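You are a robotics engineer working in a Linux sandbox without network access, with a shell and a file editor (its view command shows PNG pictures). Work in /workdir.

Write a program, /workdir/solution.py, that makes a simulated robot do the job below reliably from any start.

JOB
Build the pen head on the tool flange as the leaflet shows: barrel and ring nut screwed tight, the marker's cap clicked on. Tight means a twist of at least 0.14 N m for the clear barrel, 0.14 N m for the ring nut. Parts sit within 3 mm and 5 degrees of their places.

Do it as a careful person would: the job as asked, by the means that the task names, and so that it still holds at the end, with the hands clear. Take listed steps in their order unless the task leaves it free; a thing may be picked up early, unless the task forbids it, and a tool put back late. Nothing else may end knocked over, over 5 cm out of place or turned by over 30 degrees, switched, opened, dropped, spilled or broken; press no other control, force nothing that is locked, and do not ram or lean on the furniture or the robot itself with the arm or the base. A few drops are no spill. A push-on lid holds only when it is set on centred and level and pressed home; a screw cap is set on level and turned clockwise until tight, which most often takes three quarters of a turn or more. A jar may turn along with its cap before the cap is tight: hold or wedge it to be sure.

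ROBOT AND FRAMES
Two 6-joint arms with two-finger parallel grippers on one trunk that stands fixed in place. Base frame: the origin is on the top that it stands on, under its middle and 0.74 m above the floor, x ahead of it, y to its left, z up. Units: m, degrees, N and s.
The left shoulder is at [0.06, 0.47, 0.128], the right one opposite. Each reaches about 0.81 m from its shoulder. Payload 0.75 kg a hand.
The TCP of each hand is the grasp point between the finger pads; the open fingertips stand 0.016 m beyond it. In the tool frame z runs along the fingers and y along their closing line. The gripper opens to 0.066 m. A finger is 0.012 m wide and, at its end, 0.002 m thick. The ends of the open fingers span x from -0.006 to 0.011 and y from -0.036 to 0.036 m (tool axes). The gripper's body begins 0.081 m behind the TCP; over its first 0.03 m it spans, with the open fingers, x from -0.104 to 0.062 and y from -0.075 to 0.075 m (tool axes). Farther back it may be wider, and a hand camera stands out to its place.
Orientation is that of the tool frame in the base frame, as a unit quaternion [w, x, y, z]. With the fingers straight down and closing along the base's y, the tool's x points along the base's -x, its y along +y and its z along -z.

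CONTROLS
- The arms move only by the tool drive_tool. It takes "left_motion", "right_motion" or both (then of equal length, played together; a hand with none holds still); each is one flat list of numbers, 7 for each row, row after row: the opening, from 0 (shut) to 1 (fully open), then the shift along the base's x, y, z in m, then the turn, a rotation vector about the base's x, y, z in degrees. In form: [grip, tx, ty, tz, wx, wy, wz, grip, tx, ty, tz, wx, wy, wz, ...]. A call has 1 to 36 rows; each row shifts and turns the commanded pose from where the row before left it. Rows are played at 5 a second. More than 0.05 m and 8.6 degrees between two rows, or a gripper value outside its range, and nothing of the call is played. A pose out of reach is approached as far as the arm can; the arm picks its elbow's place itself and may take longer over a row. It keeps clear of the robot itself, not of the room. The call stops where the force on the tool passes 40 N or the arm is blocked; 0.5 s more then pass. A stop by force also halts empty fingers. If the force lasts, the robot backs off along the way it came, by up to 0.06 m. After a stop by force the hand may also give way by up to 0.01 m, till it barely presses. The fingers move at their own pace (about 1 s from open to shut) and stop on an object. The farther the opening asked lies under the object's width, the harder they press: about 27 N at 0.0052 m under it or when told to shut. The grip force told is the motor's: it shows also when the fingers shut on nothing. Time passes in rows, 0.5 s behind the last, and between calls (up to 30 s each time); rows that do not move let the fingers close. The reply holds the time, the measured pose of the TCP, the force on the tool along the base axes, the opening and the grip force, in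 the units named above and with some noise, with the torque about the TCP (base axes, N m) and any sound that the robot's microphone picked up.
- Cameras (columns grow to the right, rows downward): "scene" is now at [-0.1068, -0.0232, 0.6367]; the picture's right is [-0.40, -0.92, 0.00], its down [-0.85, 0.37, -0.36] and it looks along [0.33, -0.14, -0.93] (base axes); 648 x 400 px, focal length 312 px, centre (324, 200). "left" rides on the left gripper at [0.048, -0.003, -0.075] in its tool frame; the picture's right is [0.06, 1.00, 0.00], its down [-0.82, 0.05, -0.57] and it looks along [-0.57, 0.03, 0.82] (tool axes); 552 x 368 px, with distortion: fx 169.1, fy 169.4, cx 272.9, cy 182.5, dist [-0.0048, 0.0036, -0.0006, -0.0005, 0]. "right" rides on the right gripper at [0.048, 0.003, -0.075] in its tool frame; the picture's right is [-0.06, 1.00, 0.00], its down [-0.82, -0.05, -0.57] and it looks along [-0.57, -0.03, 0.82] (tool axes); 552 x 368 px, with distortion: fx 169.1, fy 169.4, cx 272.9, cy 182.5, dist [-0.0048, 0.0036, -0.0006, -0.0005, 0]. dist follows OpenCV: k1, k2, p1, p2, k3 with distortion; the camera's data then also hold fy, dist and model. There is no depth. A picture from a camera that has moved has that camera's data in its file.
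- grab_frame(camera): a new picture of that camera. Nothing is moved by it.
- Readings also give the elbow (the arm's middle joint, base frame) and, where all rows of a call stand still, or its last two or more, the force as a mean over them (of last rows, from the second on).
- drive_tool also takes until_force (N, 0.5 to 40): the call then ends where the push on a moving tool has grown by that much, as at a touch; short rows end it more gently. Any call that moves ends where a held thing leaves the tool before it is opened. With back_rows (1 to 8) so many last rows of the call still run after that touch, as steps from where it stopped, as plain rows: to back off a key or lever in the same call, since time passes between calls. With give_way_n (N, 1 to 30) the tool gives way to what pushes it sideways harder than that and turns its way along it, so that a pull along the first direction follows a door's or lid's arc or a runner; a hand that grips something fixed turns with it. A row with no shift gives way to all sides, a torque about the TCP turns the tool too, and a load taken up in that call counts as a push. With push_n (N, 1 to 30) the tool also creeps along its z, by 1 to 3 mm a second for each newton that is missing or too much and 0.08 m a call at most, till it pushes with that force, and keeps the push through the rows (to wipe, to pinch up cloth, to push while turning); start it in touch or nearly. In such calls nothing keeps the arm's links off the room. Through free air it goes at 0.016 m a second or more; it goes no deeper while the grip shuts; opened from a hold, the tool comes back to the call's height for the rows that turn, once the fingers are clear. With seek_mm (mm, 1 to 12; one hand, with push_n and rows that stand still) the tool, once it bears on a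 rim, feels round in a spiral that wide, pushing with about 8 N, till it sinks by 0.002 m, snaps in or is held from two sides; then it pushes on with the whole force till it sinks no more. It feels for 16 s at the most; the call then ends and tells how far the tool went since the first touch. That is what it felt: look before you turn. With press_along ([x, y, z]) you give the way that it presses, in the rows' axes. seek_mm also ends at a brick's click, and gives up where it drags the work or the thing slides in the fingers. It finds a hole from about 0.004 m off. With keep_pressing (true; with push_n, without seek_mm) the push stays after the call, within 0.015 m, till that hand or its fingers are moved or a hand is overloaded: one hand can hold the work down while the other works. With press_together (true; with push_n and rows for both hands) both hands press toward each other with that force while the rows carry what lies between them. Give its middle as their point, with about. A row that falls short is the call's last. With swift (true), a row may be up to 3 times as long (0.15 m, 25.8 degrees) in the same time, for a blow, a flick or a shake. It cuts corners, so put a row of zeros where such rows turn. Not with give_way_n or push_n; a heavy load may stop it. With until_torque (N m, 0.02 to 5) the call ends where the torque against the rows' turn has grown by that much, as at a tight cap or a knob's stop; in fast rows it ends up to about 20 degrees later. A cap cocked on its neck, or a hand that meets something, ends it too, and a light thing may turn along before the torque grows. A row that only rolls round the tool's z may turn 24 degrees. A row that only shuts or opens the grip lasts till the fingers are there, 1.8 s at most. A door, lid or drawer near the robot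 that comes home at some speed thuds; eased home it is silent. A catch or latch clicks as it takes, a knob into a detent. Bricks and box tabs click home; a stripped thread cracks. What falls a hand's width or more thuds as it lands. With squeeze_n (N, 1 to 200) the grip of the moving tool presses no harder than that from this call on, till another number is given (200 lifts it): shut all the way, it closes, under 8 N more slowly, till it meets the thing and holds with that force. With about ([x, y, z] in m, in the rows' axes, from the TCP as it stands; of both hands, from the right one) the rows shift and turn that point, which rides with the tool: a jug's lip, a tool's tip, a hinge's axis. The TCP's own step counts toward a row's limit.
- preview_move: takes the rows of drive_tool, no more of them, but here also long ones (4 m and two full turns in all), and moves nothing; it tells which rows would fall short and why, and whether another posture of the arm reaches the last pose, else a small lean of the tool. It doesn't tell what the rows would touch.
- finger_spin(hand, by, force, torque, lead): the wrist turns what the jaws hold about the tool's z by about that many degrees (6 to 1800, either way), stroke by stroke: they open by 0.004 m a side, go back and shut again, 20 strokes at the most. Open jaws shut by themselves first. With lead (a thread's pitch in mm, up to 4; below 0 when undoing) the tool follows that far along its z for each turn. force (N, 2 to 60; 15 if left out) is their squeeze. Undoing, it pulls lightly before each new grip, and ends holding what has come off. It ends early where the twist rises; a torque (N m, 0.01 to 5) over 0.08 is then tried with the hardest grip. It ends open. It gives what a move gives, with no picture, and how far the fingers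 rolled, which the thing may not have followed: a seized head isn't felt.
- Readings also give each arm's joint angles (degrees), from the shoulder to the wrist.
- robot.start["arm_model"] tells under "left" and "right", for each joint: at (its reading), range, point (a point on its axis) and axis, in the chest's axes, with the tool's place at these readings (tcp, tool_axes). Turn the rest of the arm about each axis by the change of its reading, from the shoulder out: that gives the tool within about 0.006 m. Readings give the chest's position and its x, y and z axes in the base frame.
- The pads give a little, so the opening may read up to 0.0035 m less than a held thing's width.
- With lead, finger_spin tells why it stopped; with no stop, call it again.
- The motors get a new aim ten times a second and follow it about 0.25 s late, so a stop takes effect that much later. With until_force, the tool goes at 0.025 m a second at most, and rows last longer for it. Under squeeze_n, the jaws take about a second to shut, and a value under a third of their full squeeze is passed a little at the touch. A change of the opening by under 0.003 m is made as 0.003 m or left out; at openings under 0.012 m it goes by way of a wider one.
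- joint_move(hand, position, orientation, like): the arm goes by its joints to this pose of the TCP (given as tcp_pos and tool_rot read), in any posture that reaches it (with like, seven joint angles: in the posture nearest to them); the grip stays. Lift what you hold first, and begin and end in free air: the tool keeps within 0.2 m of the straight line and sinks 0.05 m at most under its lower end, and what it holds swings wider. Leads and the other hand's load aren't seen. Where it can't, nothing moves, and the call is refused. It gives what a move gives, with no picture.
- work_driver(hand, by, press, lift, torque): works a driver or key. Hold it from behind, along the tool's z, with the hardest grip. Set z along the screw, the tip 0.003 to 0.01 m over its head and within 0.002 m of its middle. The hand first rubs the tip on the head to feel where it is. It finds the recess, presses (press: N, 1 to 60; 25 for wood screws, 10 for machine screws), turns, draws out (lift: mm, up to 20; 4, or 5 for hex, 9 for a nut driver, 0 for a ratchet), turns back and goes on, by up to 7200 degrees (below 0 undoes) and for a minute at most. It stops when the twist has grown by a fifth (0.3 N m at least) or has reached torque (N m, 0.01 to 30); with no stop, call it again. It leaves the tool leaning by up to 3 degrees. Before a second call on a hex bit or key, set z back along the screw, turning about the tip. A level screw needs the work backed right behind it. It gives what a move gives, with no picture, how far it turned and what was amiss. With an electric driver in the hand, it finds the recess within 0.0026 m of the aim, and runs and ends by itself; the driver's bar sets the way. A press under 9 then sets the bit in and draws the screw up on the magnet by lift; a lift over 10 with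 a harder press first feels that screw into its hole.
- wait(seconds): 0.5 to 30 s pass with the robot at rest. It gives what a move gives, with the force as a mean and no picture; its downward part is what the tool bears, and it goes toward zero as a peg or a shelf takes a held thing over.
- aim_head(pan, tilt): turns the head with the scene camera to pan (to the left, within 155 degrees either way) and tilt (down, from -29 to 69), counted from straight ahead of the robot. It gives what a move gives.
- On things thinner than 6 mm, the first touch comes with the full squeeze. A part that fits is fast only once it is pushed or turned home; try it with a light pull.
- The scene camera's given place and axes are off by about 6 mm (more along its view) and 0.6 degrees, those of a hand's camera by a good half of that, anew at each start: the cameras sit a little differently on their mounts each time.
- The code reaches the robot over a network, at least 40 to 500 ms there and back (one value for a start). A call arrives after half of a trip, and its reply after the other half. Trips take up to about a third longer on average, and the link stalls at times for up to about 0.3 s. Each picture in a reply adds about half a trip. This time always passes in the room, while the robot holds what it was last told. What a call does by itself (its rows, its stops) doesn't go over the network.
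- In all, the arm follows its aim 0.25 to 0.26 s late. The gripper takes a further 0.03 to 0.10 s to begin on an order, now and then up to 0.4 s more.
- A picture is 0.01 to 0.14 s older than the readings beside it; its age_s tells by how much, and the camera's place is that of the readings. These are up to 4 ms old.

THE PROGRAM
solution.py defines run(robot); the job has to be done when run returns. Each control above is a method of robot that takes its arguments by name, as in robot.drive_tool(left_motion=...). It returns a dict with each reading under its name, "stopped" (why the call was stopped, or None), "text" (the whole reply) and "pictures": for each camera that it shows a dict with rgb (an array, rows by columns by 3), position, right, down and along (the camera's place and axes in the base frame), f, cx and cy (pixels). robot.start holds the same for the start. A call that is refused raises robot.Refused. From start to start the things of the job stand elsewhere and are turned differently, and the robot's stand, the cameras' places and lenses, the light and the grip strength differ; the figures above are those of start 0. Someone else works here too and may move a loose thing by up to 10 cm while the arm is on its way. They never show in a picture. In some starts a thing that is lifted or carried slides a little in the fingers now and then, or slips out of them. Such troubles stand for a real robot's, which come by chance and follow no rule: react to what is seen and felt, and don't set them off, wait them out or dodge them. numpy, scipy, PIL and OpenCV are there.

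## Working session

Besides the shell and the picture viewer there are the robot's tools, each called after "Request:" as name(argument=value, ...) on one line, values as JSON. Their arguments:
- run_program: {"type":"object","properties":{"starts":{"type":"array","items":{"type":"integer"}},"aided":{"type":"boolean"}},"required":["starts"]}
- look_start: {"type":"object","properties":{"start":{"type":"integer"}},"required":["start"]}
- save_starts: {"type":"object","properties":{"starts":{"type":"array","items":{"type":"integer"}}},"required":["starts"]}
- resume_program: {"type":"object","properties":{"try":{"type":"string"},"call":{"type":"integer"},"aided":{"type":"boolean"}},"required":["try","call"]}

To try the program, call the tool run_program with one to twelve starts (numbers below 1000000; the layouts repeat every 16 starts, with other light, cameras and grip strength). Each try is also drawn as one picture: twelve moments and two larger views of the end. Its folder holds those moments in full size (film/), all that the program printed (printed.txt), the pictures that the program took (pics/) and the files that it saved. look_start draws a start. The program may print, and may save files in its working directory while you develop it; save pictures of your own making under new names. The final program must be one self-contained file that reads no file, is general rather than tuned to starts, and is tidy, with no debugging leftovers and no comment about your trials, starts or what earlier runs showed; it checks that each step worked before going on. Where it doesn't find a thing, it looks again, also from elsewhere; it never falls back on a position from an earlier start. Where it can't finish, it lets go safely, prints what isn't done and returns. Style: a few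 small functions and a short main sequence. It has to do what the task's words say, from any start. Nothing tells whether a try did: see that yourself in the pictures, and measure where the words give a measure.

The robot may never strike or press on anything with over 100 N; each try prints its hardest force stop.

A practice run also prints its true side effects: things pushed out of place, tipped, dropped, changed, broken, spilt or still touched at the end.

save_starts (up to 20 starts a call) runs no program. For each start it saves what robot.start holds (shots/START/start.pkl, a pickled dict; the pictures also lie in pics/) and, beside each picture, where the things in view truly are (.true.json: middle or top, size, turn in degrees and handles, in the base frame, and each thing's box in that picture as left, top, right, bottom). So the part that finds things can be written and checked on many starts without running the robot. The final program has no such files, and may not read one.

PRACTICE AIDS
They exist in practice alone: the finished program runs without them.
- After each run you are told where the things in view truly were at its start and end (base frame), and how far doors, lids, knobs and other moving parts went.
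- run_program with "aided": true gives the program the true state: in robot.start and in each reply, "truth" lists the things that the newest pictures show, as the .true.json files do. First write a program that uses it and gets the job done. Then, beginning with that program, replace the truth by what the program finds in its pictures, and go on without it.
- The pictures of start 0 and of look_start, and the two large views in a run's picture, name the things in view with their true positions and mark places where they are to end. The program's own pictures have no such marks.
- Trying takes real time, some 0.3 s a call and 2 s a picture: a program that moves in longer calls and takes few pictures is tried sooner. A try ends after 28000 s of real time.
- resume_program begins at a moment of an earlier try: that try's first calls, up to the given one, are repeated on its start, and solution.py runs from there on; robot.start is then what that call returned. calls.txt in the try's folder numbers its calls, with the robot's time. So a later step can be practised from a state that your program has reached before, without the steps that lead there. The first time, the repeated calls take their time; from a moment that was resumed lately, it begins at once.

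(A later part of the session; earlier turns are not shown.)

```bash
cd /workdir; cat src/a_base.py src/b_arm.py
```

```text
import heapq
import itertools

import cv2
import numpy as np
from scipy.optimize import least_squares
from scipy.spatial import ConvexHull
from scipy.spatial.transform import Rotation

MM = 0.001
DEG = np.pi / 180
UP = np.array([0.0, 0.0, 1.0])


class Trouble(Exception):
    """A step did not work out."""


def pairs(items):
    return zip(items, items[1:])


def ranked(options):
    """Tuples by their first entry, highest first."""
    return sorted(options, key=lambda option: -option[0])


# ---------------------------------------------------------------- frames

def frame(rot=np.eye(3), pos=(0, 0, 0)):
    pose = np.eye(4)
    pose[:3, :3], pose[:3, 3] = rot, pos
    return pose


def turn(vector):
    return cv2.Rodrigues(np.array(vector, float))[0]


def turn_between(new, old):
    return Rotation.from_matrix(new[:3, :3] @ old[:3, :3].T).as_rotvec()


def apply(pose, points):
    return np.asarray(points) @ pose[:3, :3].T + pose[:3, 3]


def inverse(pose):
    return frame(pose[:3, :3].T, -pose[:3, :3].T @ pose[:3, 3])


def unit(vectors):
    vectors = np.asarray(vectors, float)
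    return vectors / (np.linalg.norm(vectors, axis=-1, keepdims=True) + 1e-12)


def moved(pose, shift=(0, 0, 0), rotation=(0, 0, 0), about=None):
    """The pose turned about a point (its own origin if none is given), then shifted."""
    about = pose[:3, 3] if about is None else about
    rot = turn(rotation)
    return frame(rot @ pose[:3, :3], rot @ (pose[:3, 3] - about) + about + shift)


def swing(old, new):
    """The shortest turn that takes one direction into another."""
    axis = np.cross(unit(old), unit(new))
    return unit(axis) * np.arctan2(np.linalg.norm(axis), unit(old) @ unit(new))


def angle(a, b):
    return np.linalg.norm(swing(a, b))


def apart(a, b):
    """The distance between two places, seen from above."""
    return np.linalg.norm((a - b)[:2])


def along(pos, axis=UP):
    """A frame at pos whose z is the axis."""
    return frame(turn(swing(UP, axis)), pos)


def heading(yaw):
    return np.array([np.cos(yaw), np.sin(yaw), 0.0])


def hand_pose(pos, yaw, pitch=0.0):
    """Fingers down with the camera on the side of yaw; pitch leans the wrist toward that side."""
    x = heading(yaw)
    return frame(np.c_[x, np.cross(-UP, x), -UP] @ turn([0, -pitch, 0]), pos)


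def pose_gap(new, old):
    return np.r_[new[:3, 3] - old[:3, 3], turn_between(new, old)]


# ---------------------------------------------------------------- arms

FULL_OPENING = 66 * MM
FRICTION_BAND = np.array([0.3, 0.65, 0.35, 0, 0, 0]) * DEG
LEEWAY = [np.r_[shift, 0, 0, 0] * MM for shift in ((5, 0, -3), (-5, 5, 0), (-5, -5, 0), (5, -5, 0))]


class Arm:
    """One arm: kinematics with calibrated joint offsets, and moves that servo on the readings."""

    def __init__(self, robot, name):
        self.robot, self.name = robot, name
        model = robot.start['arm_model'][name]
        self.joints = [i for i, axis in enumerate(model['axis']) if any(axis)]
        chest = np.array(robot.start['chest position'])
        self.axes = unit(np.array(model['axis'])[self.joints])
        self.points = np.array(model['point'])[self.joints] + chest
        self.zero = np.array(model['at'])[self.joints] * DEG
        self.limits = np.array(model['range'])[self.joints] * DEG
        self.tool = frame(Rotation.from_matrix(np.array(model['tool_axes']).T).as_matrix(), model['tcp'] + chest)
        self.shoulder = self.points[1]
        self.side = np.sign(self.shoulder[1])
        self.offsets = np.zeros(6)
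        self.lag = np.zeros(6)
        self.grip = 1.0
        self.twin = self.load = self.hold = None
        self.heard, self.mishaps = '', []
        self.take(robot.start)
        self.mount = inverse(self.pose) @ camera_pose(robot.start['pictures'][name])

    def forward(self, q):
        """The tool's pose and the Jacobian at these joint angles."""
        pose, axes, points = np.eye(4), [], []
        for axis, point, change in zip(self.axes, self.points, q - self.zero):
            axes.append(pose[:3, :3] @ axis)
            points.append(apply(pose, point))
            rot = turn(axis * change)
            pose = pose @ frame(rot, point - rot @ point)
        pose = pose @ self.tool
        return pose, np.vstack([np.cross(axes, pose[:3, 3] - points).T, np.transpose(axes)])

    def solve(self, goal, q, rounds=40):
        """Joint angles near q that give the pose, and whether they do."""
        for _ in range(rounds):
            pose, jacobian = self.forward(q)
            gap = pose_gap(goal, pose)
            if np.abs(gap).max() < 2e-5:
                break
            step = np.linalg.solve(jacobian.T @ jacobian + 1e-5 * np.eye(6), jacobian.T @ gap)
            q = q + step / max(1.0, np.abs(step).max() / 0.5)
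        return q, np.abs(gap).max() < MM

    def posture(self, goal, margin=3 * DEG):
        """The readings at which the hand is truly at the goal, elbow up and wrist unflipped; None if out of reach."""
        wrist = apply(goal, [0, 0, -0.2]) - self.shoulder
        ahead = self.points[4] - self.shoulder
        bearing = np.arctan2(wrist[1], wrist[0]) - np.arctan2(ahead[1], ahead[0])
        seed = np.array([self.zero[0] + bearing * self.axes[0][2], 0, 110 * DEG, 0, 60 * DEG, 0])
        seed[5] = -turn_between(self.forward(seed)[0], goal) @ self.forward(seed)[1][3:, 5]
        q, solved = self.solve(goal, seed)
        if q[4] < 0:
            q = q + [0, 0, 0, np.pi, -2 * q[4], np.pi]
        q = (q - self.offsets + np.pi) % (2 * np.pi) - np.pi
        inside = np.all((q > self.limits[:, 0] + margin) & (q < self.limits[:, 1] - margin))
        return q if solved and inside and q[2] > 15 * DEG else None

    def forearm(self, pose):
        """Points roughly along the forearm."""
        wrist = apply(pose, [0, 0, -0.2])
        return np.linspace(wrist, np.r_[self.shoulder[:2], max(wrist[2], 0.38)], 10)

    def can(self, goal):
        """Whether the hand reaches a pose with the wrist well bent."""
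        q = self.posture(goal, 8 * DEG)
        return q is not None and q[4] > 15 * DEG

    def take(self, reply):
        w, x, y, z = reply[self.name + '_tool_rot']
        read = frame(Rotation.from_quat([x, y, z, w]).as_matrix(), reply[self.name + '_tcp_pos'])
        self.q = self.solve(read, np.array(reply[self.name + '_joint angles'])[self.joints] * DEG, 4)[0]
        self.width, self.torque = reply[self.name + '_grip_width'], reply[self.name + '_moment'][2]
        self.heard += str(reply.get('heard', ''))
        self.reply = reply
        if self.load and self.width < self.load.waist / 2:
            part, self.load = self.load, None
            part.pose, part.known = self.pose @ self.hold, False
            raise Trouble(f'the {part.name} slipped out of the fingers')

    @property
    def pose(self):
        return self.forward(self.q + self.offsets)[0]

    def roll(self, q):
        """How far the last joint is turned clockwise, seen from behind the fingers."""
        return q[5] * np.sign(self.axes[5] @ self.tool[:3, 2])

    def motion(self, steps):
        """Steps of shift and turn (radians) at the present grip, as the robot takes them."""
        rows = [[self.grip, *step[:3], *np.degrees(step[3:])] for step in np.array(steps, float)]
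        return {self.name + '_motion': np.ravel(rows).tolist()}

    def drive(self, steps, **options):
        for first in range(0, len(steps), 36):
            reply = self.robot.drive_tool(**self.motion(steps[first:first + 36]), **options)
            self.take(reply)
            self.twin.take(reply)
            if reply['stopped']:
                break
        return reply

    def way(self, start, end, stride, sweep=8 * DEG):
        """Poses between two postures: along a straight line, turning as the joints would."""
        begin, finish = self.forward(start)[0][:3, 3], self.forward(end)[0][:3, 3]
        rows = int(np.linalg.norm(finish - begin) / stride) + 1
        while True:
            poses = [frame(self.forward(start + (end - start) * t)[0][:3, :3], begin + (finish - begin) * t)
                     for t in np.linspace(0, 1, rows + 1)]
            if max(np.linalg.norm(turn_between(b, a)) for a, b in pairs(poses)) < sweep:
                return poses
            rows += 1 + rows // 4

    def steps(self, goals, *limits):
        """The steps that lead through true poses, straight from each to the next."""
        postures = [self.q, *map(self.posture, goals)]
        if any(q is None for q in postures):
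            raise Trouble(f'the {self.name} hand cannot reach {goals[-1][:3, 3].round(3)}')
        return [pose_gap(b, a) for start, end in pairs(postures) for a, b in pairs(self.way(start, end, *limits))]

    def may(self, *goals):
        """Whether the robot, which keeps clear of itself, lets the hand go through these poses and around the last."""
        steps = self.steps(goals, 0.2, 30 * DEG)[:32] + LEEWAY
        return 'fall short' not in self.robot.preview_move(**self.motion(steps))['text']

    def mishaps_at(self, pose):
        """How often something has gone wrong with the hand posed much like this."""
        gaps = [pose_gap(pose, other) for other in self.mishaps]
        return sum(np.linalg.norm(gap[:2]) < 0.025 and np.linalg.norm(gap[3:]) < 18 * DEG for gap in gaps)

    def move(self, *goals, stride=0.03, **options):
        before = self.q
        reply = self.drive(self.steps(goals, stride) + [np.zeros(6)] * 2, **options)
        self.lag = np.clip(self.lag + self.q - before, -FRICTION_BAND, FRICTION_BAND)
        return reply

    def nudge(self, gap, **options):
        """A small move that also takes up the friction of joints that turn back. The wrist, which moves in
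        jerks, is left alone while the hand's direction is good enough."""
        jacobian = self.forward(self.q + self.offsets)[1]
        if np.linalg.norm(gap[3:]) < 0.8 * DEG and np.linalg.norm(gap[:3]) < 3 * MM:
            wanted = np.r_[np.linalg.solve(jacobian[:3, :3], gap[:3]), 0, 0, 0]
        else:
            wanted = np.linalg.solve(jacobian.T @ jacobian + 1e-5 * np.eye(6), jacobian.T @ gap)
        slack = np.sign(wanted) * FRICTION_BAND - self.lag
        order = wanted + 0.6 * slack * np.minimum(np.abs(wanted) / (0.2 * DEG), 1)
        before = self.q
        step = pose_gap(self.forward(before + order)[0], self.forward(before)[0])
        rows = int(max(np.linalg.norm(step[:3]) / (6 * MM), np.linalg.norm(step[3:]) / (3 * DEG))) + 1
        reply = self.drive([step / rows] * rows, **options)
        if 'out of reach' in reply['text'] and gap[2] < 3 * MM:
            raise Trouble(f'the {self.name} arm is in its own way')
        went = self.q - before
        self.lag = np.clip(self.lag + order + 2 * went * (np.abs(went) > 0.1 * DEG), -FRICTION_BAND, FRICTION_BAND)
        return reply

    def settle(self, goal, within=1 * MM, tries=10):
        """Nudge until the hand is at a true pose; height counts half."""
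        for _ in range(tries):
            gap = pose_gap(goal, self.pose)
            if np.linalg.norm(gap[:3] * [1, 1, 0.5]) < within and np.linalg.norm(gap[3:]) < DEG:
                return True
            self.nudge(gap)
        return False

    @property
    def foot(self):
        """Where the lower end of the load is."""
        return (self.pose @ self.hold)[:3, 3]

    def putting(self, place):
        """The pose of the hand that holds its load upright with the lower end at a place."""
        return moved(self.pose, place - self.foot, swing((self.pose @ self.hold)[:3, 2], UP), about=self.foot)

    def look(self):
        picture = self.robot.grab_frame(camera=self.name)['pictures'][self.name]
        return View(picture, self.pose @ self.mount, self)

    def open_to(self, width, **options):
        self.grip = float(np.clip(width / FULL_OPENING, 0, 1))
        return self.drive(np.zeros((2, 6)), **options)


def camera_pose(picture):
    axes = np.c_[picture['right'], picture['down'], picture['along']]
    return frame(Rotation.from_matrix(axes).as_matrix(), picture['position'])
```

```bash
cd /workdir; cat src/c_shapes.py src/d_vision.py
```

```text
# ---------------------------------------------------------------- shapes

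class Solid:
    """A convex piece of a thing, from its corners in mm. Without a material it only hides what is behind it."""

    def __init__(self, corners, material=None):
        self.corners, self.material = np.array(corners, float) * MM, material
        self.faces = np.unique(ConvexHull(self.corners).equations.round(8), axis=0)


def lathe(material, *rings, at=(0, 0), sides=32):
    """A round solid from (radius, height) pairs."""
    around = np.arange(sides) * 2 * np.pi / sides
    return Solid([(at[0] + r * np.cos(a), at[1] + r * np.sin(a), z) for r, z in rings for a in around], material)


def rod(material, radius, low, high, **where):
    return lathe(material, (radius, low), (radius, high), **where)


def block(material, xs, ys, zs):
    return Solid(list(itertools.product(xs, ys, zs)), material)


def taper(material, *sections):
    """A solid from rectangular sections: (x range, y range, z)."""
    return Solid([(x, y, z) for xs, ys, z in sections for x in xs for y in ys], material)


def fingers(width):
    sections = (((-2.5, 8.8), (-0.3, 2), 17.5), ((-17, 27.5), (5.5, 24), -44), ((-18, 23), (6, 25), -80))
    return [taper(None, *[(xs, side * (np.array(ys) + width / MM / 2), z) for xs, ys, z in sections]) for side in (1, -1)]


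PALM = [block(None, (-24, 26), (-75, 75), (-103, -80)), rod(None, 40, -225, -103, sides=8),
        block(None, (-106, -30), (-26, 26), (-138, -92)), block(None, (25, 62), (-10, 10), (-92, -68))]
FLANGE = [block('blue', (-45, 45), (-50, 50), (0, 12.2)), rod(None, 31, 12.2, 21.8), rod('metal', 31.1, 21.8, 22, sides=48),
          *[rod('metal', 4.1, 15, 15.2, at=at, sides=16) for at in itertools.product((-36, 36), (-41, 41))],
          rod('brass', 9.9, 22, 33.5), rod(None, 5.5, 33.5, 52)]
STAND = [block('black', (-20, 20), (-53, 53), (0, 40)), block(None, (-11, 11), (-75, 75), (0, 6))]
LEAFLET = [taper('white', ((0, 2), (-212, 212), 0), ((151, 153), (-212, 212), 265)),
           taper(None, ((4, 195), (-208, 208), 0), ((152, 156), (-208, 208), 262))]
WALL = [block(None, (435, 500), (-700, 700), (0, 700))]
TRUNK = [rod(None, 52, 0, 45, sides=12), rod(None, 42, 45, 95, sides=12),
         taper(None, ((-22, 24), (-22, 22), 70), ((-240, -195), (-22, 22), 600)),
         *[rod(None, radius, 0, height, at=(60, y), sides=12) for y in (-470, 470) for radius, height in ((92, 22), (66, 150))]]


# ---------------------------------------------------------------- seeing

TABLE_COLOUR = np.array([132.0, 148.0, 130.0])

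# For each material, the mix of red, green and blue in which it stands out; with none, any change of colour counts.
CONTRAST = {
    'blue': (-1.0, 0.0, 0.0), 'metal': (1.0, 0.0, 0.0), 'brass': (1.0, 0.0, -1.0), 'orange': (0.8, -0.8, 0.0),
    'white': (0.6, 0.0, 0.4), 'black': (-0.3, -0.4, -0.3), 'purple': (0.5, -1.0, 0.5), 'teal': (-1.0, 1.0, 0.0),
    'clear': (-0.5, -0.5, 1.0), 'steel': (0.0, 0.0, 0.0), 'hole': (0.0, 0.0, 0.0),
}

GREYS = (None, 'white', 'metal', 'steel', 'black', 'clear', 'hole')
LOOKALIKES = {'white': GREYS, 'steel': GREYS, 'teal': ('blue', 'white')}


class Body:
    """Something with a pose, and with how sure that pose is: mm along and degrees about its own axes."""

    def __init__(self, solids, pose, shift=0.0, tilt=0.0):
        self.solids = solids
        self.believe(pose, shift, tilt)

    def believe(self, pose, shift=0.0, tilt=0.0):
        self.pose = self.prior = pose
        self.doubt = np.r_[np.broadcast_to(shift, 3) * MM, np.broadcast_to(tilt, 3) * DEG] + 1e-6
        return self

    @property
    def place(self):
        return self.pose[:3, 3]

    @property
    def axis(self):
        return self.pose[:3, 2]

    def at(self, height):
        return self.place + self.axis * height


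class View(Body):
    """A picture, balanced on the table's green, and its camera."""

    def __init__(self, picture, pose, arm=None):
        super().__init__([], pose)
        self.arm = arm
        self.focal = np.array([picture['f'], picture.get('fy', picture['f'])])
        self.centre = np.array([picture['cx'], picture['cy']])
        self.lens = np.array(picture.get('dist', np.zeros(5)), float)
        rgb = picture['rgb'].astype(np.float32)
        self.image = cv2.GaussianBlur(rgb * (TABLE_COLOUR / table_colour(rgb)).astype(np.float32), (0, 0), 0.7)
        self.fingers = [] if arm is None else [Body(fingers(arm.width), arm.pose)]

    def project(self, points):
        local = (points - self.place) @ self.pose[:3, :3]
        x, y = np.moveaxis(local[..., :2] / np.maximum(local[..., 2:], 5 * MM), -1, 0)
        k1, k2, p1, p2, _ = self.lens
        r2 = np.minimum(x * x + y * y, 5)
        radial = 1 + k1 * r2 + k2 * r2 * r2
        bent = [x * radial + 2 * p1 * x * y + p2 * (r2 + 2 * x * x), y * radial + p1 * (r2 + 2 * y * y) + 2 * p2 * x * y]
        return np.stack(bent, -1) * self.focal + self.centre

    def rays(self, pixels):
        flat = ((np.asarray(pixels, float) - self.centre) / self.focal).reshape(-1, 1, 2)
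        flat = cv2.undistortPoints(flat, np.eye(3), self.lens)[:, 0]
        return (np.c_[flat, np.ones(len(flat))] @ self.pose[:3, :3].T).reshape(*np.shape(pixels)[:-1], 3)

    def on_level(self, pixels, height):
        rays = self.rays(pixels)
        return self.place + rays * (height - self.place[2]) / rays[..., 2:]

    def flow(self, points):
        """Pixels moved per metre that each point moves, as 2 by 3 matrices."""
        return np.stack([self.project(points + d) - self.project(points) for d in np.eye(3) * 1e-5], -1) / 1e-5

    def inside(self, pixels, margin=3):
        return np.all((pixels > margin) & (pixels < np.array(self.image.shape[1::-1]) - 1 - margin), axis=-1)


def table_colour(rgb):
    small = cv2.resize(rgb, None, fx=0.25, fy=0.25, interpolation=cv2.INTER_AREA).reshape(-1, 3) + 1
    red, green, blue = np.log(small).T
    usable = (small[:, 1] > 60) & (small[:, 1] < 250) & (np.abs(red - blue) < 0.35)
    greenness = np.where(usable, green - (red + blue) / 2, -1)
    return np.median(small[greenness >= np.percentile(greenness, 95)], axis=0)


def sample(image, pixels):
    pixels = pixels.astype(np.float32)
    return cv2.remap(image, pixels[..., 0], pixels[..., 1], cv2.INTER_LINEAR, borderMode=cv2.BORDER_REPLICATE)


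def likeness(colours, material):
    """From 0 to 1, how much these colours look like a material."""
    def ramp(value, none, full):
        return np.clip((value - none) / (full - none), 0, 1)

    level = colours.mean(-1) + 8
    red, blue = (colours[..., 0] - colours[..., 1]) / level, (colours[..., 2] - colours[..., 1]) / level
    grey = ramp(red + blue, -0.21, -0.09) * ramp(np.abs(red) + np.abs(blue), 0.35, 0.2)
    return {
        'orange': ramp(red, 0.4, 0.65) * ramp(blue, 0, -0.2), 'brass': ramp(blue, -0.22, -0.42) * ramp(red, 0.65, 0.48),
        'purple': ramp(red, 0.08, 0.25) * ramp(blue, 0.15, 0.4), 'teal': ramp(red, -0.22, -0.38) * ramp(level, 50, 80),
        'white': grey * ramp(level, 130, 160), 'steel': grey * ramp(level, 40, 70),
        'clear': ramp(blue - red, 0.02, 0.08) * ramp(level, 80, 105), 'black': ramp(level, 110, 75), 'hole': level / -45,
    }[material]


def first_hit(view, pixels, bodies, through=('clear',)):
    """For each pixel, the solid that is seen there, or None."""
    rays = view.rays(pixels)
    nearest, seen = np.full(len(rays), np.inf), np.full(len(rays), None)
    for body in bodies:
        eye, local = apply(inverse(body.pose), view.place), rays @ body.pose[:3, :3]
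        for solid in body.solids:
            if solid.material in through:
                continue
            corners = apply(body.pose, solid.corners)
            box, behind = view.project(corners), ((corners - view.place) @ view.axis).min() < 0.01
            near = np.flatnonzero(behind | np.all((pixels > box.min(0) - 2) & (pixels < box.max(0) + 2), axis=1))
            slope = local[near] @ solid.faces[:, :3].T + 1e-12
            reach = -(solid.faces[:, :3] @ eye + solid.faces[:, 3]) / slope
            enter, leave = np.where(slope < 0, reach, 0).max(1), np.where(slope > 0, reach, np.inf).min(1)
            hit = (0 < enter) & (enter < leave) & (enter < nearest[near])
            nearest[near[hit]], seen[near[hit]] = enter[hit], solid
    return seen


class Outline:
    """Points on the visible borders of a body's solids in one view, with their outward normals in the picture."""

    def __init__(self, view, body, scene, through=('clear',)):
        self.view, self.body = view, body
        points, normals, owners = [], [], []
        for solid in body.solids:
            if solid.material in (None, *through):
                continue
            pixels = view.project(apply(body.pose, solid.corners))
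            ring = cv2.convexHull(pixels.astype(np.float32), returnPoints=False)[:, 0]
            ring = np.r_[ring, ring[0]]
            sides = np.diff(pixels[ring], axis=0)
            marks = np.r_[0, np.cumsum(np.linalg.norm(sides, axis=1))]
            stops = np.linspace(0, marks[-1], int(np.clip(marks[-1] / 2, 8, 160)), endpoint=False) + 0.1
            points.append(np.transpose([np.interp(stops, marks, c) for c in solid.corners[ring].T]))
            normals.append(unit(sides[np.clip(np.searchsorted(marks, stops) - 1, 0, len(sides) - 1)]) @ [[0, -1], [1, 0]])
            owners += [solid] * len(stops)
        points, normals = np.vstack(points), np.vstack(normals)
        pixels = view.project(apply(body.pose, points))
        flanks = np.r_[pixels - 0.5 * normals, pixels + 2 * normals]
        inner, outer = np.split(first_hit(view, flanks, scene + view.fingers, through), 2)
        keep = view.inside(pixels) & [a is s and (b is None or b.material != s.material)
                                      for s, a, b in zip(owners, inner, outer)]
        self.points, self.normals = points[keep], normals[keep]
        self.materials = np.array([s.material for s in owners])[keep]
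        self.mix = np.array([CONTRAST[s.material] for s in owners], np.float32)[keep]

    @property
    def world(self):
        return apply(self.body.pose, self.points)

    def shades(self, pixels, outside):
        """How much each point's material stands out at these pixels (one row of them a point) from the outside."""
        change = sample(self.view.image, pixels) - sample(self.view.image, outside)
        any_change = 50 * np.tanh(np.linalg.norm(change - 0.6 * change.mean(-1, keepdims=True), axis=-1) / 50)
        return np.where(self.mix.any(1, keepdims=True), np.einsum('nkc,nc->nk', change, self.mix), any_change)

    def find_edges(self, reach):
        """Look along the normals for the nearest strong fall of contrast."""
        pixels = self.view.project(self.world)
        steps = np.arange(-reach - 1, reach + 1.1, 0.25)
        across = pixels[:, None] + self.normals[:, None] * steps[:, None]
        shades = self.shades(across, across[:, -1:])
        fall, steps = shades[:, :-4] - shades[:, 4:], steps[2:-2]
        best = np.argmax(fall * np.exp(-0.5 * (steps / reach) ** 2), axis=1)
        strength = fall[np.arange(len(best)), best]
        weights = np.maximum(fall - 0.6 * strength[:, None], 0) * (np.abs(steps - steps[best, None]) < 1.6) + 1e-9
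        self.edges = pixels + self.normals * ((weights @ steps) / weights.sum(1))[:, None]
        self.trust = np.clip((strength - 2) / 6, 0, 1)

    def misses(self):
        return np.sum((self.view.project(self.world) - self.edges) * self.normals, axis=1)

    def flanks(self, shifts, inward, outward):
        """Pixels just inside and just outside each point, for each of many shifts of the body."""
        pixels = self.view.project(self.world)[:, None] + np.einsum('nij,kj->nki', self.view.flow(self.world), shifts)
        return pixels - inward * self.normals[:, None], pixels + outward * self.normals[:, None]

    def response(self, shifts):
        """The summed edge strength for each shift."""
        return np.clip(self.shades(*self.flanks(shifts, 1.5, 1.5)) / 25, -0.5, 1).sum(0)

    def match(self, shifts):
        """For each shift, how far each material's colour is inside its outline and not outside. One material scores
        up to 1; each further one adds to that if it is there and takes away if it is not."""
        inner, outer = (sample(self.view.image, pixels) for pixels in self.flanks(shifts, 1.3, 2))
        score = 0.3
        for material in set(self.materials):
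            own = self.materials == material
            gain = np.clip(likeness(inner[own], material) - likeness(outer[own], material), -1, 1)
            score += gain.sum(0) / (own.sum() + 1) - 0.3
        return score


def outlines(views, bodies, scene):
    found = [Outline(view, body, scene) for view in views for body in bodies]
    return [outline for outline in found if len(outline.points)]


def lattice(spans, step):
    return np.array(list(itertools.product(*[np.arange(-(s // step), s // step + 1) * step for s in spans]))) * MM


def slide(views, body, others, spans, step):
    """Shift a body to where its outline meets the strongest edges; spans and step in mm, along the base's axes."""
    grid, seen = lattice(spans, step), outlines(views, [body], [body, *others])
    if seen:
        body.pose = moved(body.pose, grid[np.argmax(sum(outline.response(grid) for outline in seen))])


def fit(views, bodies, others=(), reaches=(4, 3, 2, 1.5, 1.5)):
    """Adjust cameras and bodies, each within its doubt, until outlines lie on edges. Each body gets its support:
    the share of its outline that does."""
    movers = [*views, *bodies]
    slot = {mover: slice(6 * i, 6 * i + 6) for i, mover in enumerate(movers)}
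    for reach in reaches:
        seen = outlines(views, bodies, [*bodies, *others])
        for outline in seen:
            outline.find_edges(reach)
        for _ in range(3):
            normal, pull = np.zeros((6 * len(movers),) * 2), np.zeros(6 * len(movers))
            for mover in movers:
                own = np.kron(np.eye(2), mover.prior[:3, :3].T) / mover.doubt[:, None]
                normal[slot[mover], slot[mover]] = own.T @ own
                pull[slot[mover]] = own.T @ own @ pose_gap(mover.prior, mover.pose)
            for outline in seen:
                world, misses = outline.world, outline.misses()
                slope = np.einsum('ni,nij->nj', outline.normals, outline.view.flow(world))
                rows = np.zeros((len(world), len(pull)))
                for mover, sign in ((outline.body, 1), (outline.view, -1)):
                    rows[:, slot[mover]] = sign * np.c_[slope, np.cross(world - mover.place, slope)]
                weights = 2 * outline.trust / (1 + (4 * misses / reach) ** 2)
                normal += rows.T @ (rows * weights[:, None])
                pull -= rows.T @ (weights * misses)
            change = np.linalg.solve(normal, pull)
            for mover in movers:
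                mover.pose = moved(mover.pose, *np.split(change[slot[mover]], 2))
    for body in bodies:
        hits = [outline.trust * (np.abs(outline.misses()) < 0.8) for outline in seen if outline.body is body]
        body.support = np.concatenate(hits).mean() if sum(map(len, hits)) >= 8 else 0.0
    return seen
```

```bash
cd /workdir; cat src/d_zparts.py src/e_calib.py src/f_bench.py
```

```text
# ---------------------------------------------------------------- finding things

class Part(Body):
    """A loose round part; its origin is the middle of its lower end. Sizes are given in mm.

    colour, mark: its most telling material and how far up that is. waist: how thick it is where it is held.
    pinch: how far up the fingertips go. gates: the heights at which its lower end passes over or into something
    on its way down. rest: the height at which it then stops. seat: its height once it is screwed or pressed home.
    slopes: the degrees by which its axis may rise when it lies on its side."""

    def __init__(self, name, solids, colour, mark, waist, pinch, gates, rest, seat=None, slopes=(0,)):
        super().__init__(solids, frame())
        self.name, self.colour, self.gates, self.slopes = name, colour, np.array(gates) * MM, np.array(slopes) * DEG
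        self.mark, self.waist, self.pinch, self.rest, self.seat = np.array([mark, waist, pinch, rest, seat or rest]) * MM
        self.corners = np.vstack([solid.corners for solid in solids])
        self.length, self.radius = self.corners[:, 2].max(), self.corners[:, 1].max()
        self.patch = max(np.ptp(solid.corners, axis=0).max() for solid in solids if solid.material == colour) * 0.4
        self.is_long, self.is_faint = self.length > 0.09, colour == 'steel'
        self.known, self.is_set_in, self.is_upset, self.mishaps = False, False, False, []

    @property
    def ends(self):
        return np.array([self.place, self.at(self.length)])

    def lowest(self, pose):
        return apply(pose, self.corners)[:, 2].min()

    def rests(self):
        """The poses in which it may rest on the bench, with its mark over the origin."""
        yaws = np.arange(0, 360, 6 if self.is_long else 15) * DEG
        lying = [heading(yaw) + np.tan(slope) * UP for yaw in yaws for slope in self.slopes]
        poses = [frame(), frame(turn([np.pi, 0, 0]))] + [along((0, 0, 0), axis) for axis in lying]
        return [moved(pose, -pose[:3, 2] * self.mark * [1, 1, 0] - UP * self.lowest(pose)) for pose in poses]


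def make_parts():
    """The parts, in the order of the leaflet."""
    return [
        Part('spring', [rod('steel', 8.1, 0, 24)],
             'steel', mark=12, waist=16.5, pinch=12, gates=[52], rest=32),
        Part('plunger', [lathe('brass', (9.6, 0), (10.4, 1), (10.4, 24)), rod('hole', 7.2, 24, 24.1)],
             'brass', mark=12, waist=21, pinch=12, gates=[56], rest=56),
        Part('barrel', [rod('black', 18, 0, 16), rod('clear', 12.5, 16, 88), rod('brass', 15, 88, 100)],
             'brass', mark=94, waist=30, pinch=82, gates=[80, 33], rest=26.5, seat=22, slopes=[-2]),
        Part('marker', [lathe('black', (5, 0), (6.2, 15.4)), rod(None, 6.3, 15.4, 19.6), rod('teal', 6.3, 19.6, 58.7),
                        rod(None, 6.3, 58.7, 62.6), lathe('black', (6.3, 62.6), (6.3, 90), (5.4, 105), (2.8, 119.5)),
                        lathe('purple', (2.3, 119.5), (1.8, 124), (0.7, 128))],
             'teal', mark=39, waist=13, pinch=72, gates=[122, 80], rest=62),
        Part('bush', [rod('white', 11, 0, 8), rod('white', 14.5, 8, 16), rod('hole', 7.3, 16, 16.1), rod('hole', 7.3, -0.1, 0)],
             'white', mark=14, waist=29, pinch=10.5, gates=[190, 122], rest=114, slopes=[0, 25]),
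        Part('nut', [rod('orange', 20.1, 0, 20), rod('hole', 9.2, 20, 20.1), rod('hole', 15.5, -0.1, 0)],
             'orange', mark=16, waist=40, pinch=9, gates=[190, 130], rest=119, seat=114.5),
        Part('cap', [lathe('purple', (7.4, 0), (7, 43), (5.8, 46)), block('purple', (6, 9.4), (-2, 2), (7, 42)),
                     rod('hole', 6, -0.1, 0)],
             'purple', mark=23, waist=15, pinch=24, gates=[190], rest=157, seat=156),
    ]


def find_fixture(view, solids, middle, spans, others):
    """Something that stands on the bench nearly square to the robot."""
    tries = [Body(solids, frame(turn(UP * yaw * DEG), middle)) for yaw in (0, -4, 4)]
    for body in tries:
        slide([view], body, others, spans, 3)
        fit([view], [body.believe(body.pose, (10, 10, 0), (0, 0, 5))], others)
    return max(tries, key=lambda body: body.support)


def patches(view, part, others, count):
    """The pixels where the part's colour stands out most as a patch of its size, away from things of like colour."""
    grid = lattice((260, 480, 0), 2).reshape(261, 481, 3) + [0.168 - 0.04 * part.is_long, 0, min(part.mark, part.radius)]
    pixels, steep = view.project(grid), unit(grid - view.place)[..., 2] < -0.5
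    seen = likeness(sample(view.image, pixels), part.colour) * (view.inside(pixels) & steep)
    taken = np.zeros(seen.shape, np.uint8)
    if seen.any():
        alike = LOOKALIKES.get(part.colour, (part.colour, 'white'))
        hits = first_hit(view, pixels[seen > 0], others + view.fingers, through=())
        taken[seen > 0] = [hit is not None and hit.material in alike for hit in hits]
    seen[cv2.dilate(taken, np.ones((7, 7))) > 0] = 0
    core, wide = (cv2.GaussianBlur(seen, (0, 0), k * part.patch / (2 * MM)) for k in (0.8, 2))
    score = core - 1.5 * wide
    peaks = (score > 0.02) & (score == cv2.dilate(score, np.ones((11, 11))))
    return pixels[peaks][np.argsort(-score[peaks])][:count]


def rate(view, part, pose, others, span=4):
    """How well the part matches the picture near a pose, and the pose where it matches best."""
    body, shifts = Body(part.solids, pose), lattice((span, span, 0), 1)
    outline = Outline(view, body, [body, *others], through=())
    if len(outline.points) < 6:
        return 0.0, pose
    scores = outline.match(shifts)
    return scores.max(), moved(pose, shifts[scores.argmax()])


def spot(view, part, others, count):
    """Where and how the part may be resting on the bench or on something flat: (score, pose) pairs, best first."""
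    found = []
    for pixel in patches(view, part, others, count):
        under = first_hit(view, pixel[None], others)[0]
        floor = 0 if under is None or under.corners[:, 2].max() > 0.041 else under.corners[:, 2].max()
        poses = [moved(rest, view.on_level(pixel, floor + apply(rest, UP * part.mark)[2]) * [1, 1, 0] + UP * floor)
                 for rest in part.rests()]
        found.append(ranked(rate(view, part, pose, others) for pose in poses)[0])
    return ranked(found)


def crossing(views, points):
    """Where the rays from each view through its own point come nearest to one another, and how near."""
    across = [np.eye(3) - np.outer(ray, ray) for ray in unit([point - view.place for view, point in zip(views, points)])]
    middle = np.linalg.solve(sum(across), sum(plane @ point for plane, point in zip(across, points)))
    return middle, 2 * np.linalg.norm(across[0] @ (middle - points[0]))


def identify(views, part, others):
    """How a part rests, be it on or against something, from pictures taken from two sides: a score and a pose."""
    def rated(pose):
        scores, poses = zip(*[rate(view, part, pose, others, 6) for view in views])
        mark, gap = crossing(views, [apply(each, UP * part.mark) for each in poses])
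        pose = moved(pose, mark - apply(pose, UP * part.mark))
        return np.mean(scores) - 20 * max(gap - 3 * MM, 0) - 20 * max(-part.lowest(pose) - 3 * MM, 0), pose

    def pointing(mark, axis):
        return rated(along(mark - unit(axis) * part.mark, axis))

    seen = [[view.on_level(pixel, 0) for pixel in patches(view, part, others, 3)] for view in views]
    crossings = [crossing(views, points) for points in itertools.product(*seen)]
    marks = ranked((-apart(mark, part.at(part.mark)) - 3 * gap, mark) for mark, gap in crossings if gap < 15 * MM)
    if not marks:
        return 0.0, part.pose
    free = ranked(pointing(marks[0][1], heading(2.4 * k) + UP * np.tan(np.arcsin(k / 80))) for k in range(-79, 80))
    for step in (8 * DEG, 4 * DEG):
        free = ranked(pointing(apply(pose, UP * part.mark), pose[:3, :3] @ (x, y, 1)) for _, pose in free[:4]
                      for x, y in itertools.product((-step, 0, step), repeat=2))
    flat = [rated(moved(rest, apply(free[0][1], UP * part.mark) * [1, 1, 0])) for rest in part.rests()]
    flat = [(score + 0.08, moved(pose, -UP * part.lowest(pose))) for score, pose in flat if part.lowest(pose) < 5 * MM]
    return ranked([free[0], *flat])[0]


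# ---------------------------------------------------------------- calibration

def sight_flange(view, flange, span):
    """The true pose of a hand's camera, from the flange in its picture."""
    guess = Body(FLANGE, flange.pose)
    slide([view], guess, [], (span, span, 0), 2)
    view.believe(moved(view.pose, rotation=swing(guess.place - view.place, flange.place - view.place)), 20, 8)
    fit([view], [flange.believe(flange.pose)], reaches=(7, 6, 4, 3, 2, 1.5, 1.5))
    return flange.support > 0.6


def adjust_arms(sightings, flange, first_mounts):
    """Joint offsets, camera mounts and the flange's place that explain where the cameras were seen to be."""
    arms, rough = list(first_mounts), flange.pose

    def use(x):
        for arm, own in zip(arms, x[3:].reshape(-1, 12)):
            arm.offsets, arm.mount = own[:6], moved(first_mounts[arm], own[6:9], own[9:])
        flange.believe(moved(rough, (x[0], x[1], 0), x[2] * UP))

    def errors(x):
        use(x)
        gaps = [pose_gap(arm.forward(q + arm.offsets)[0] @ arm.mount @ seen, flange.pose) for arm, q, seen in sightings]
        return np.r_[np.ravel(gaps / np.r_[[0.4 * MM] * 3, 0.3 * DEG, 0.3 * DEG, 0.15 * DEG]), x / doubt]

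    of_arm = np.r_[[0.5 * DEG] * 3, [2.5 * DEG] * 3, [3.5 * MM] * 3, [0.4 * DEG] * 3]
    doubt = np.r_[8 * MM, 8 * MM, 2 * DEG, np.tile(of_arm, len(arms))]
    use(least_squares(errors, np.zeros(len(doubt)), x_scale=doubt, loss='soft_l1', f_scale=2).x)


# Sideways offset from the flange, height, yaw and pitch of the calibration views.
SIGHTS = [(0.08, 0.20, 90, 0), (0.0, 0.17, 135, 0), (0.0, 0.14, 180, 0), (0.03, 0.12, 90, 0),
          (0.12, 0.17, 90, 30), (0.17, 0.19, 90, 5)]


def calibrate(arms, flange):
    sightings, first_mounts = [], {arm: arm.mount for arm in arms}
    for arm in arms:
        for aside, height, yaw, pitch in SIGHTS:
            arm.move(hand_pose(flange.place + [0, arm.side * aside, height], arm.side * yaw * DEG, pitch * DEG))
            view = arm.look()
            if sight_flange(view, flange, 12 if arm.offsets.any() else 50):
                sightings.append((arm, arm.q, inverse(view.pose) @ flange.pose))
                adjust_arms(sightings, flange, first_mounts)
        arm.move(hand_pose(flange.place + [0, arm.side * 0.17, 0.25], arm.side * 90 * DEG))
        arm.move(hand_pose([0.17, arm.side * 0.33, 0.28], arm.side * 140 * DEG))
    return sightings


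# ---------------------------------------------------------------- the bench

def fill(xs, ys, zs, pitch=15):
    return np.array(list(itertools.product(*[np.linspace(a, b, int((b - a) / pitch) + 2) for a, b in (xs, ys, zs)]))) * MM


LIKELY = 0.3
PALM_POINTS = np.vstack([fill(*np.c_[solid.corners.min(0), solid.corners.max(0)] / MM) for solid in PALM])
PALM_POINTS = PALM_POINTS[(PALM_POINTS[:, 2] > -0.14) | (np.hypot(*PALM_POINTS[:, :2].T) < 0.043)]


def finger_points(width):
    ends = np.array([solid.corners.reshape(3, 4, 3) for solid in fingers(width)])
    return np.vstack([np.linspace(ends[:, k], ends[:, k + 1], count).reshape(-1, 3) for k, count in ((0, 12), (1, 4))])


def distance(points, bodies):
    """How far each point is at least from all of these bodies."""
    nearest = np.full(len(points), np.inf)
    for body in bodies:
        local = apply(inverse(body.pose), points)
        for solid in body.solids:
            nearest = np.minimum(nearest, (local @ solid.faces[:, :3].T + solid.faces[:, 3]).max(1))
    return nearest


def raised(pose, height):
    return moved(pose, UP * max(height - pose[2, 3], 0))


class Bench:
    """The two arms and what is known to be around them."""

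    def __init__(self, robot):
        self.robot = robot
        self.arms = left, right = Arm(robot, 'left'), Arm(robot, 'right')
        left.twin, right.twin = right, left
        self.parts = {part.name: part for part in make_parts()}
        self.fixtures = [Body(TRUNK + WALL, frame())]
        self.flange, self.head_mount = None, frame()
        self.built, self.racked = [], []

    def holder(self, part):
        return next((arm for arm in self.arms if arm.load is part), None)

    def hand(self, arm, pose=None):
        return Body(PALM + fingers(arm.width), arm.pose if pose is None else pose)

    def things(self, *without):
        for arm in self.arms:
            if arm.load:
                arm.load.pose = arm.pose @ arm.hold
        return [body for body in self.fixtures + [part for part in self.parts.values() if part.known] if body not in without]

    def overview(self):
        picture = self.robot.grab_frame(camera='scene')['pictures']['scene']
        return View(picture, camera_pose(picture) @ self.head_mount)

    def room(self, arm, poses, bodies, width=None, floor=-1.0):
        """The least room left around the hand and its load at these poses; the palm needs more than the fingers."""
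        near = finger_points(arm.width if width is None else width)
        if arm.load:
            near = np.vstack([near, apply(arm.hold, arm.load.corners[::4])])
        counts = len(near), len(PALM_POINTS), 10
        needs, floors = np.repeat([0, 8 * MM, 45 * MM], counts), np.repeat([floor, max(floor, 0), 0], counts)
        clouds = [np.vstack([apply(pose, np.vstack([near, PALM_POINTS])), arm.forearm(pose)]) for pose in poses]
        return min((np.minimum(distance(cloud, bodies), cloud[:, 2] - floors) - needs).min() for cloud in clouds)

    def routes(self, arm, goal):
        """Routes to a pose that keep clear of everything: the wide ones, shortest first, then the narrow ones."""
        start, bodies = arm.pose, self.things(arm.load) + [self.hand(arm.twin)]
        enough = min(25 * MM, self.room(arm, [start, goal], bodies, floor=0.02) - 2 * MM)
        routes, narrow = [[goal]], []
        for height in (0.14, 0.19, 0.23, 0.27):
            up, over = raised(start, height), raised(goal, height)
            hub = hand_pose([0.15, arm.side * 0.25, max(up[2, 3], over[2, 3])], arm.side * 90 * DEG)
            routes += [[up, over, goal], [up, hub, over, goal], [moved(start, UP * 0.04), hub, moved(goal, UP * 0.04), goal]]
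        for route in routes:
            postures = [arm.q, *map(arm.posture, route)]
            if all(q is not None for q in postures):
                poses = [pose for a, b in pairs(postures) for pose in arm.way(a + arm.offsets, b + arm.offsets, 0.02)]
                room = self.room(arm, poses, bodies, floor=0.02)
                if room >= enough:
                    yield route
                elif room >= 0:
                    narrow.append((room, route))
        yield from (route for _, route in ranked(narrow))

    def try_travel(self, arm, goal, *then):
        """Go to a pose if the robot allows a route to it and on through further poses; returns whether it did."""
        route = next((route for route in itertools.islice(self.routes(arm, goal), 3) if arm.may(*route, *then)), [])
        for pose in route:
            if np.abs(pose_gap(pose, arm.pose)).max() > 5 * MM:
                if arm.move(pose)['stopped'] or np.linalg.norm(pose[:3, 3] - arm.pose[:3, 3]) > 0.03:
                    raise Trouble(f'the {arm.name} hand was stopped on its way')
        return bool(route)

    def travel(self, arm, goal):
        if not self.try_travel(arm, goal):
            raise Trouble(f'no free way for the {arm.name} hand')

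    def begin(self, task, plans, bodies, width=None, floor=-1.0):
        """Go to the start of the best plan that can be carried out; returns its arm and poses. A plan is a liking
        (in metres), an arm and its poses. Lack of room, a wound-up wrist and mishaps are taken off the liking."""
        queue = sorted((-liking, False, index) for index, (liking, _, _) in enumerate(plans))
        while queue:
            cost, rated, index = heapq.heappop(queue)
            _, arm, poses = plans[index]
            if rated and self.try_travel(arm, *poses):
                return arm, poses
            if not rated and all(map(arm.can, poses)):
                room = self.room(arm, poses, bodies, width, floor)
                if room > -2 * MM:
                    cost += max(15 * MM - room, 0) + 1.5 * MM * abs(arm.posture(poses[0])[5])
                    heapq.heappush(queue, (cost + 0.015 * arm.mishaps_at(poses[-1]), True, index))
        raise Trouble(f'no room to {task}')

    def park(self, *arms):
        for arm in arms:
            goal = hand_pose([0.17, arm.side * 0.33, 0.28], arm.side * 140 * DEG)
            if np.linalg.norm(goal[:3, 3] - arm.pose[:3, 3]) > 0.03:
                self.travel(arm, goal)

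    def survey(self):
        """Find the fixtures, and calibrate the arms and the head's camera on them."""
        for arm in self.arms:
            arm.move(raised(moved(arm.pose, [-0.03, 0, 0]), 0.28))
        self.park(*self.arms)
        view = self.overview()
        self.flange = find_fixture(view, FLANGE, (0.14, 0, 0), (100, 160, 0), self.fixtures)
        if self.flange.support < 0.4:
            raise Trouble('the flange is not in sight')
        stand = find_fixture(view, STAND, (0.14, -0.2, 0), (100, 120, 0), [self.flange, *self.fixtures])
        leaflet = find_fixture(view, LEAFLET, (0.25, 0, 0), (90, 150, 0), [self.flange, stand, *self.fixtures])
        given, seen_at = view.pose, self.flange.place
        calibrate(self.arms, self.flange)
        for body in (stand, leaflet):
            body.believe(moved(body.pose, self.flange.place - seen_at), (10, 10, 0), (0, 0, 3))
        view.believe(moved(given, self.flange.place - seen_at), 10, 0.7)
        fit([view], [self.flange, stand, leaflet], self.fixtures, reaches=(6, 5, 4, 3, 2, 1.5))
        self.head_mount = inverse(given) @ view.pose
        self.fixtures += [self.flange, stand, leaflet]
        for name, slot in (('marker', (0, 0.03, 0.004)), ('cap', (0, -0.03, 0.034))):
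            self.parts[name].pose, self.parts[name].known = frame(pos=apply(stand.pose, slot)), True
            self.racked.append(self.parts[name])

    def note_mishap(self, part):
        """Remember how things stood when a step failed, so that the next try goes about it otherwise."""
        for thing in (*self.arms, part):
            thing.mishaps.append(thing.pose)
        part.is_upset = True

    def find(self, view, part):
        """Look for a loose part in a picture; places where it could not be picked up count for less."""
        found = ranked((score - 0.25 * sum(apart(pose[:3, 3], other[:3, 3]) < 0.025 for other in part.mishaps), pose)
                       for score, pose in spot(view, part, self.things(part), 8))
        part.known = bool(found) and found[0][0] > LIKELY
        if part.known:
            part.pose = found[0][1]
        return part.known

    def take_stock(self):
        """See with the head where the loose parts are."""
        self.park(*self.arms)
        view = self.overview()
        loose = [part for part in self.parts.values() if part not in self.built + self.racked]
        for part in sorted(loose, key=lambda part: -part.radius):
            self.find(view, part)

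    def search(self, part):
        """Look all over the bench with the hands' cameras."""
        for arm in self.arms:
            self.park(arm.twin)
            for x, aside, yaw in ((0.0, 0.25, 180), (0.2, 0.28, 135), (0.12, 0.1, 90), (0.0, 0.15, 90)):
                pose = hand_pose([x, arm.side * aside, 0.24], arm.side * yaw * DEG)
                if self.try_travel(arm, pose) and self.find(arm.look(), part):
                    return self.park(arm)
        part.mishaps = []
        raise Trouble(f'the {part.name} is nowhere to be seen')
```

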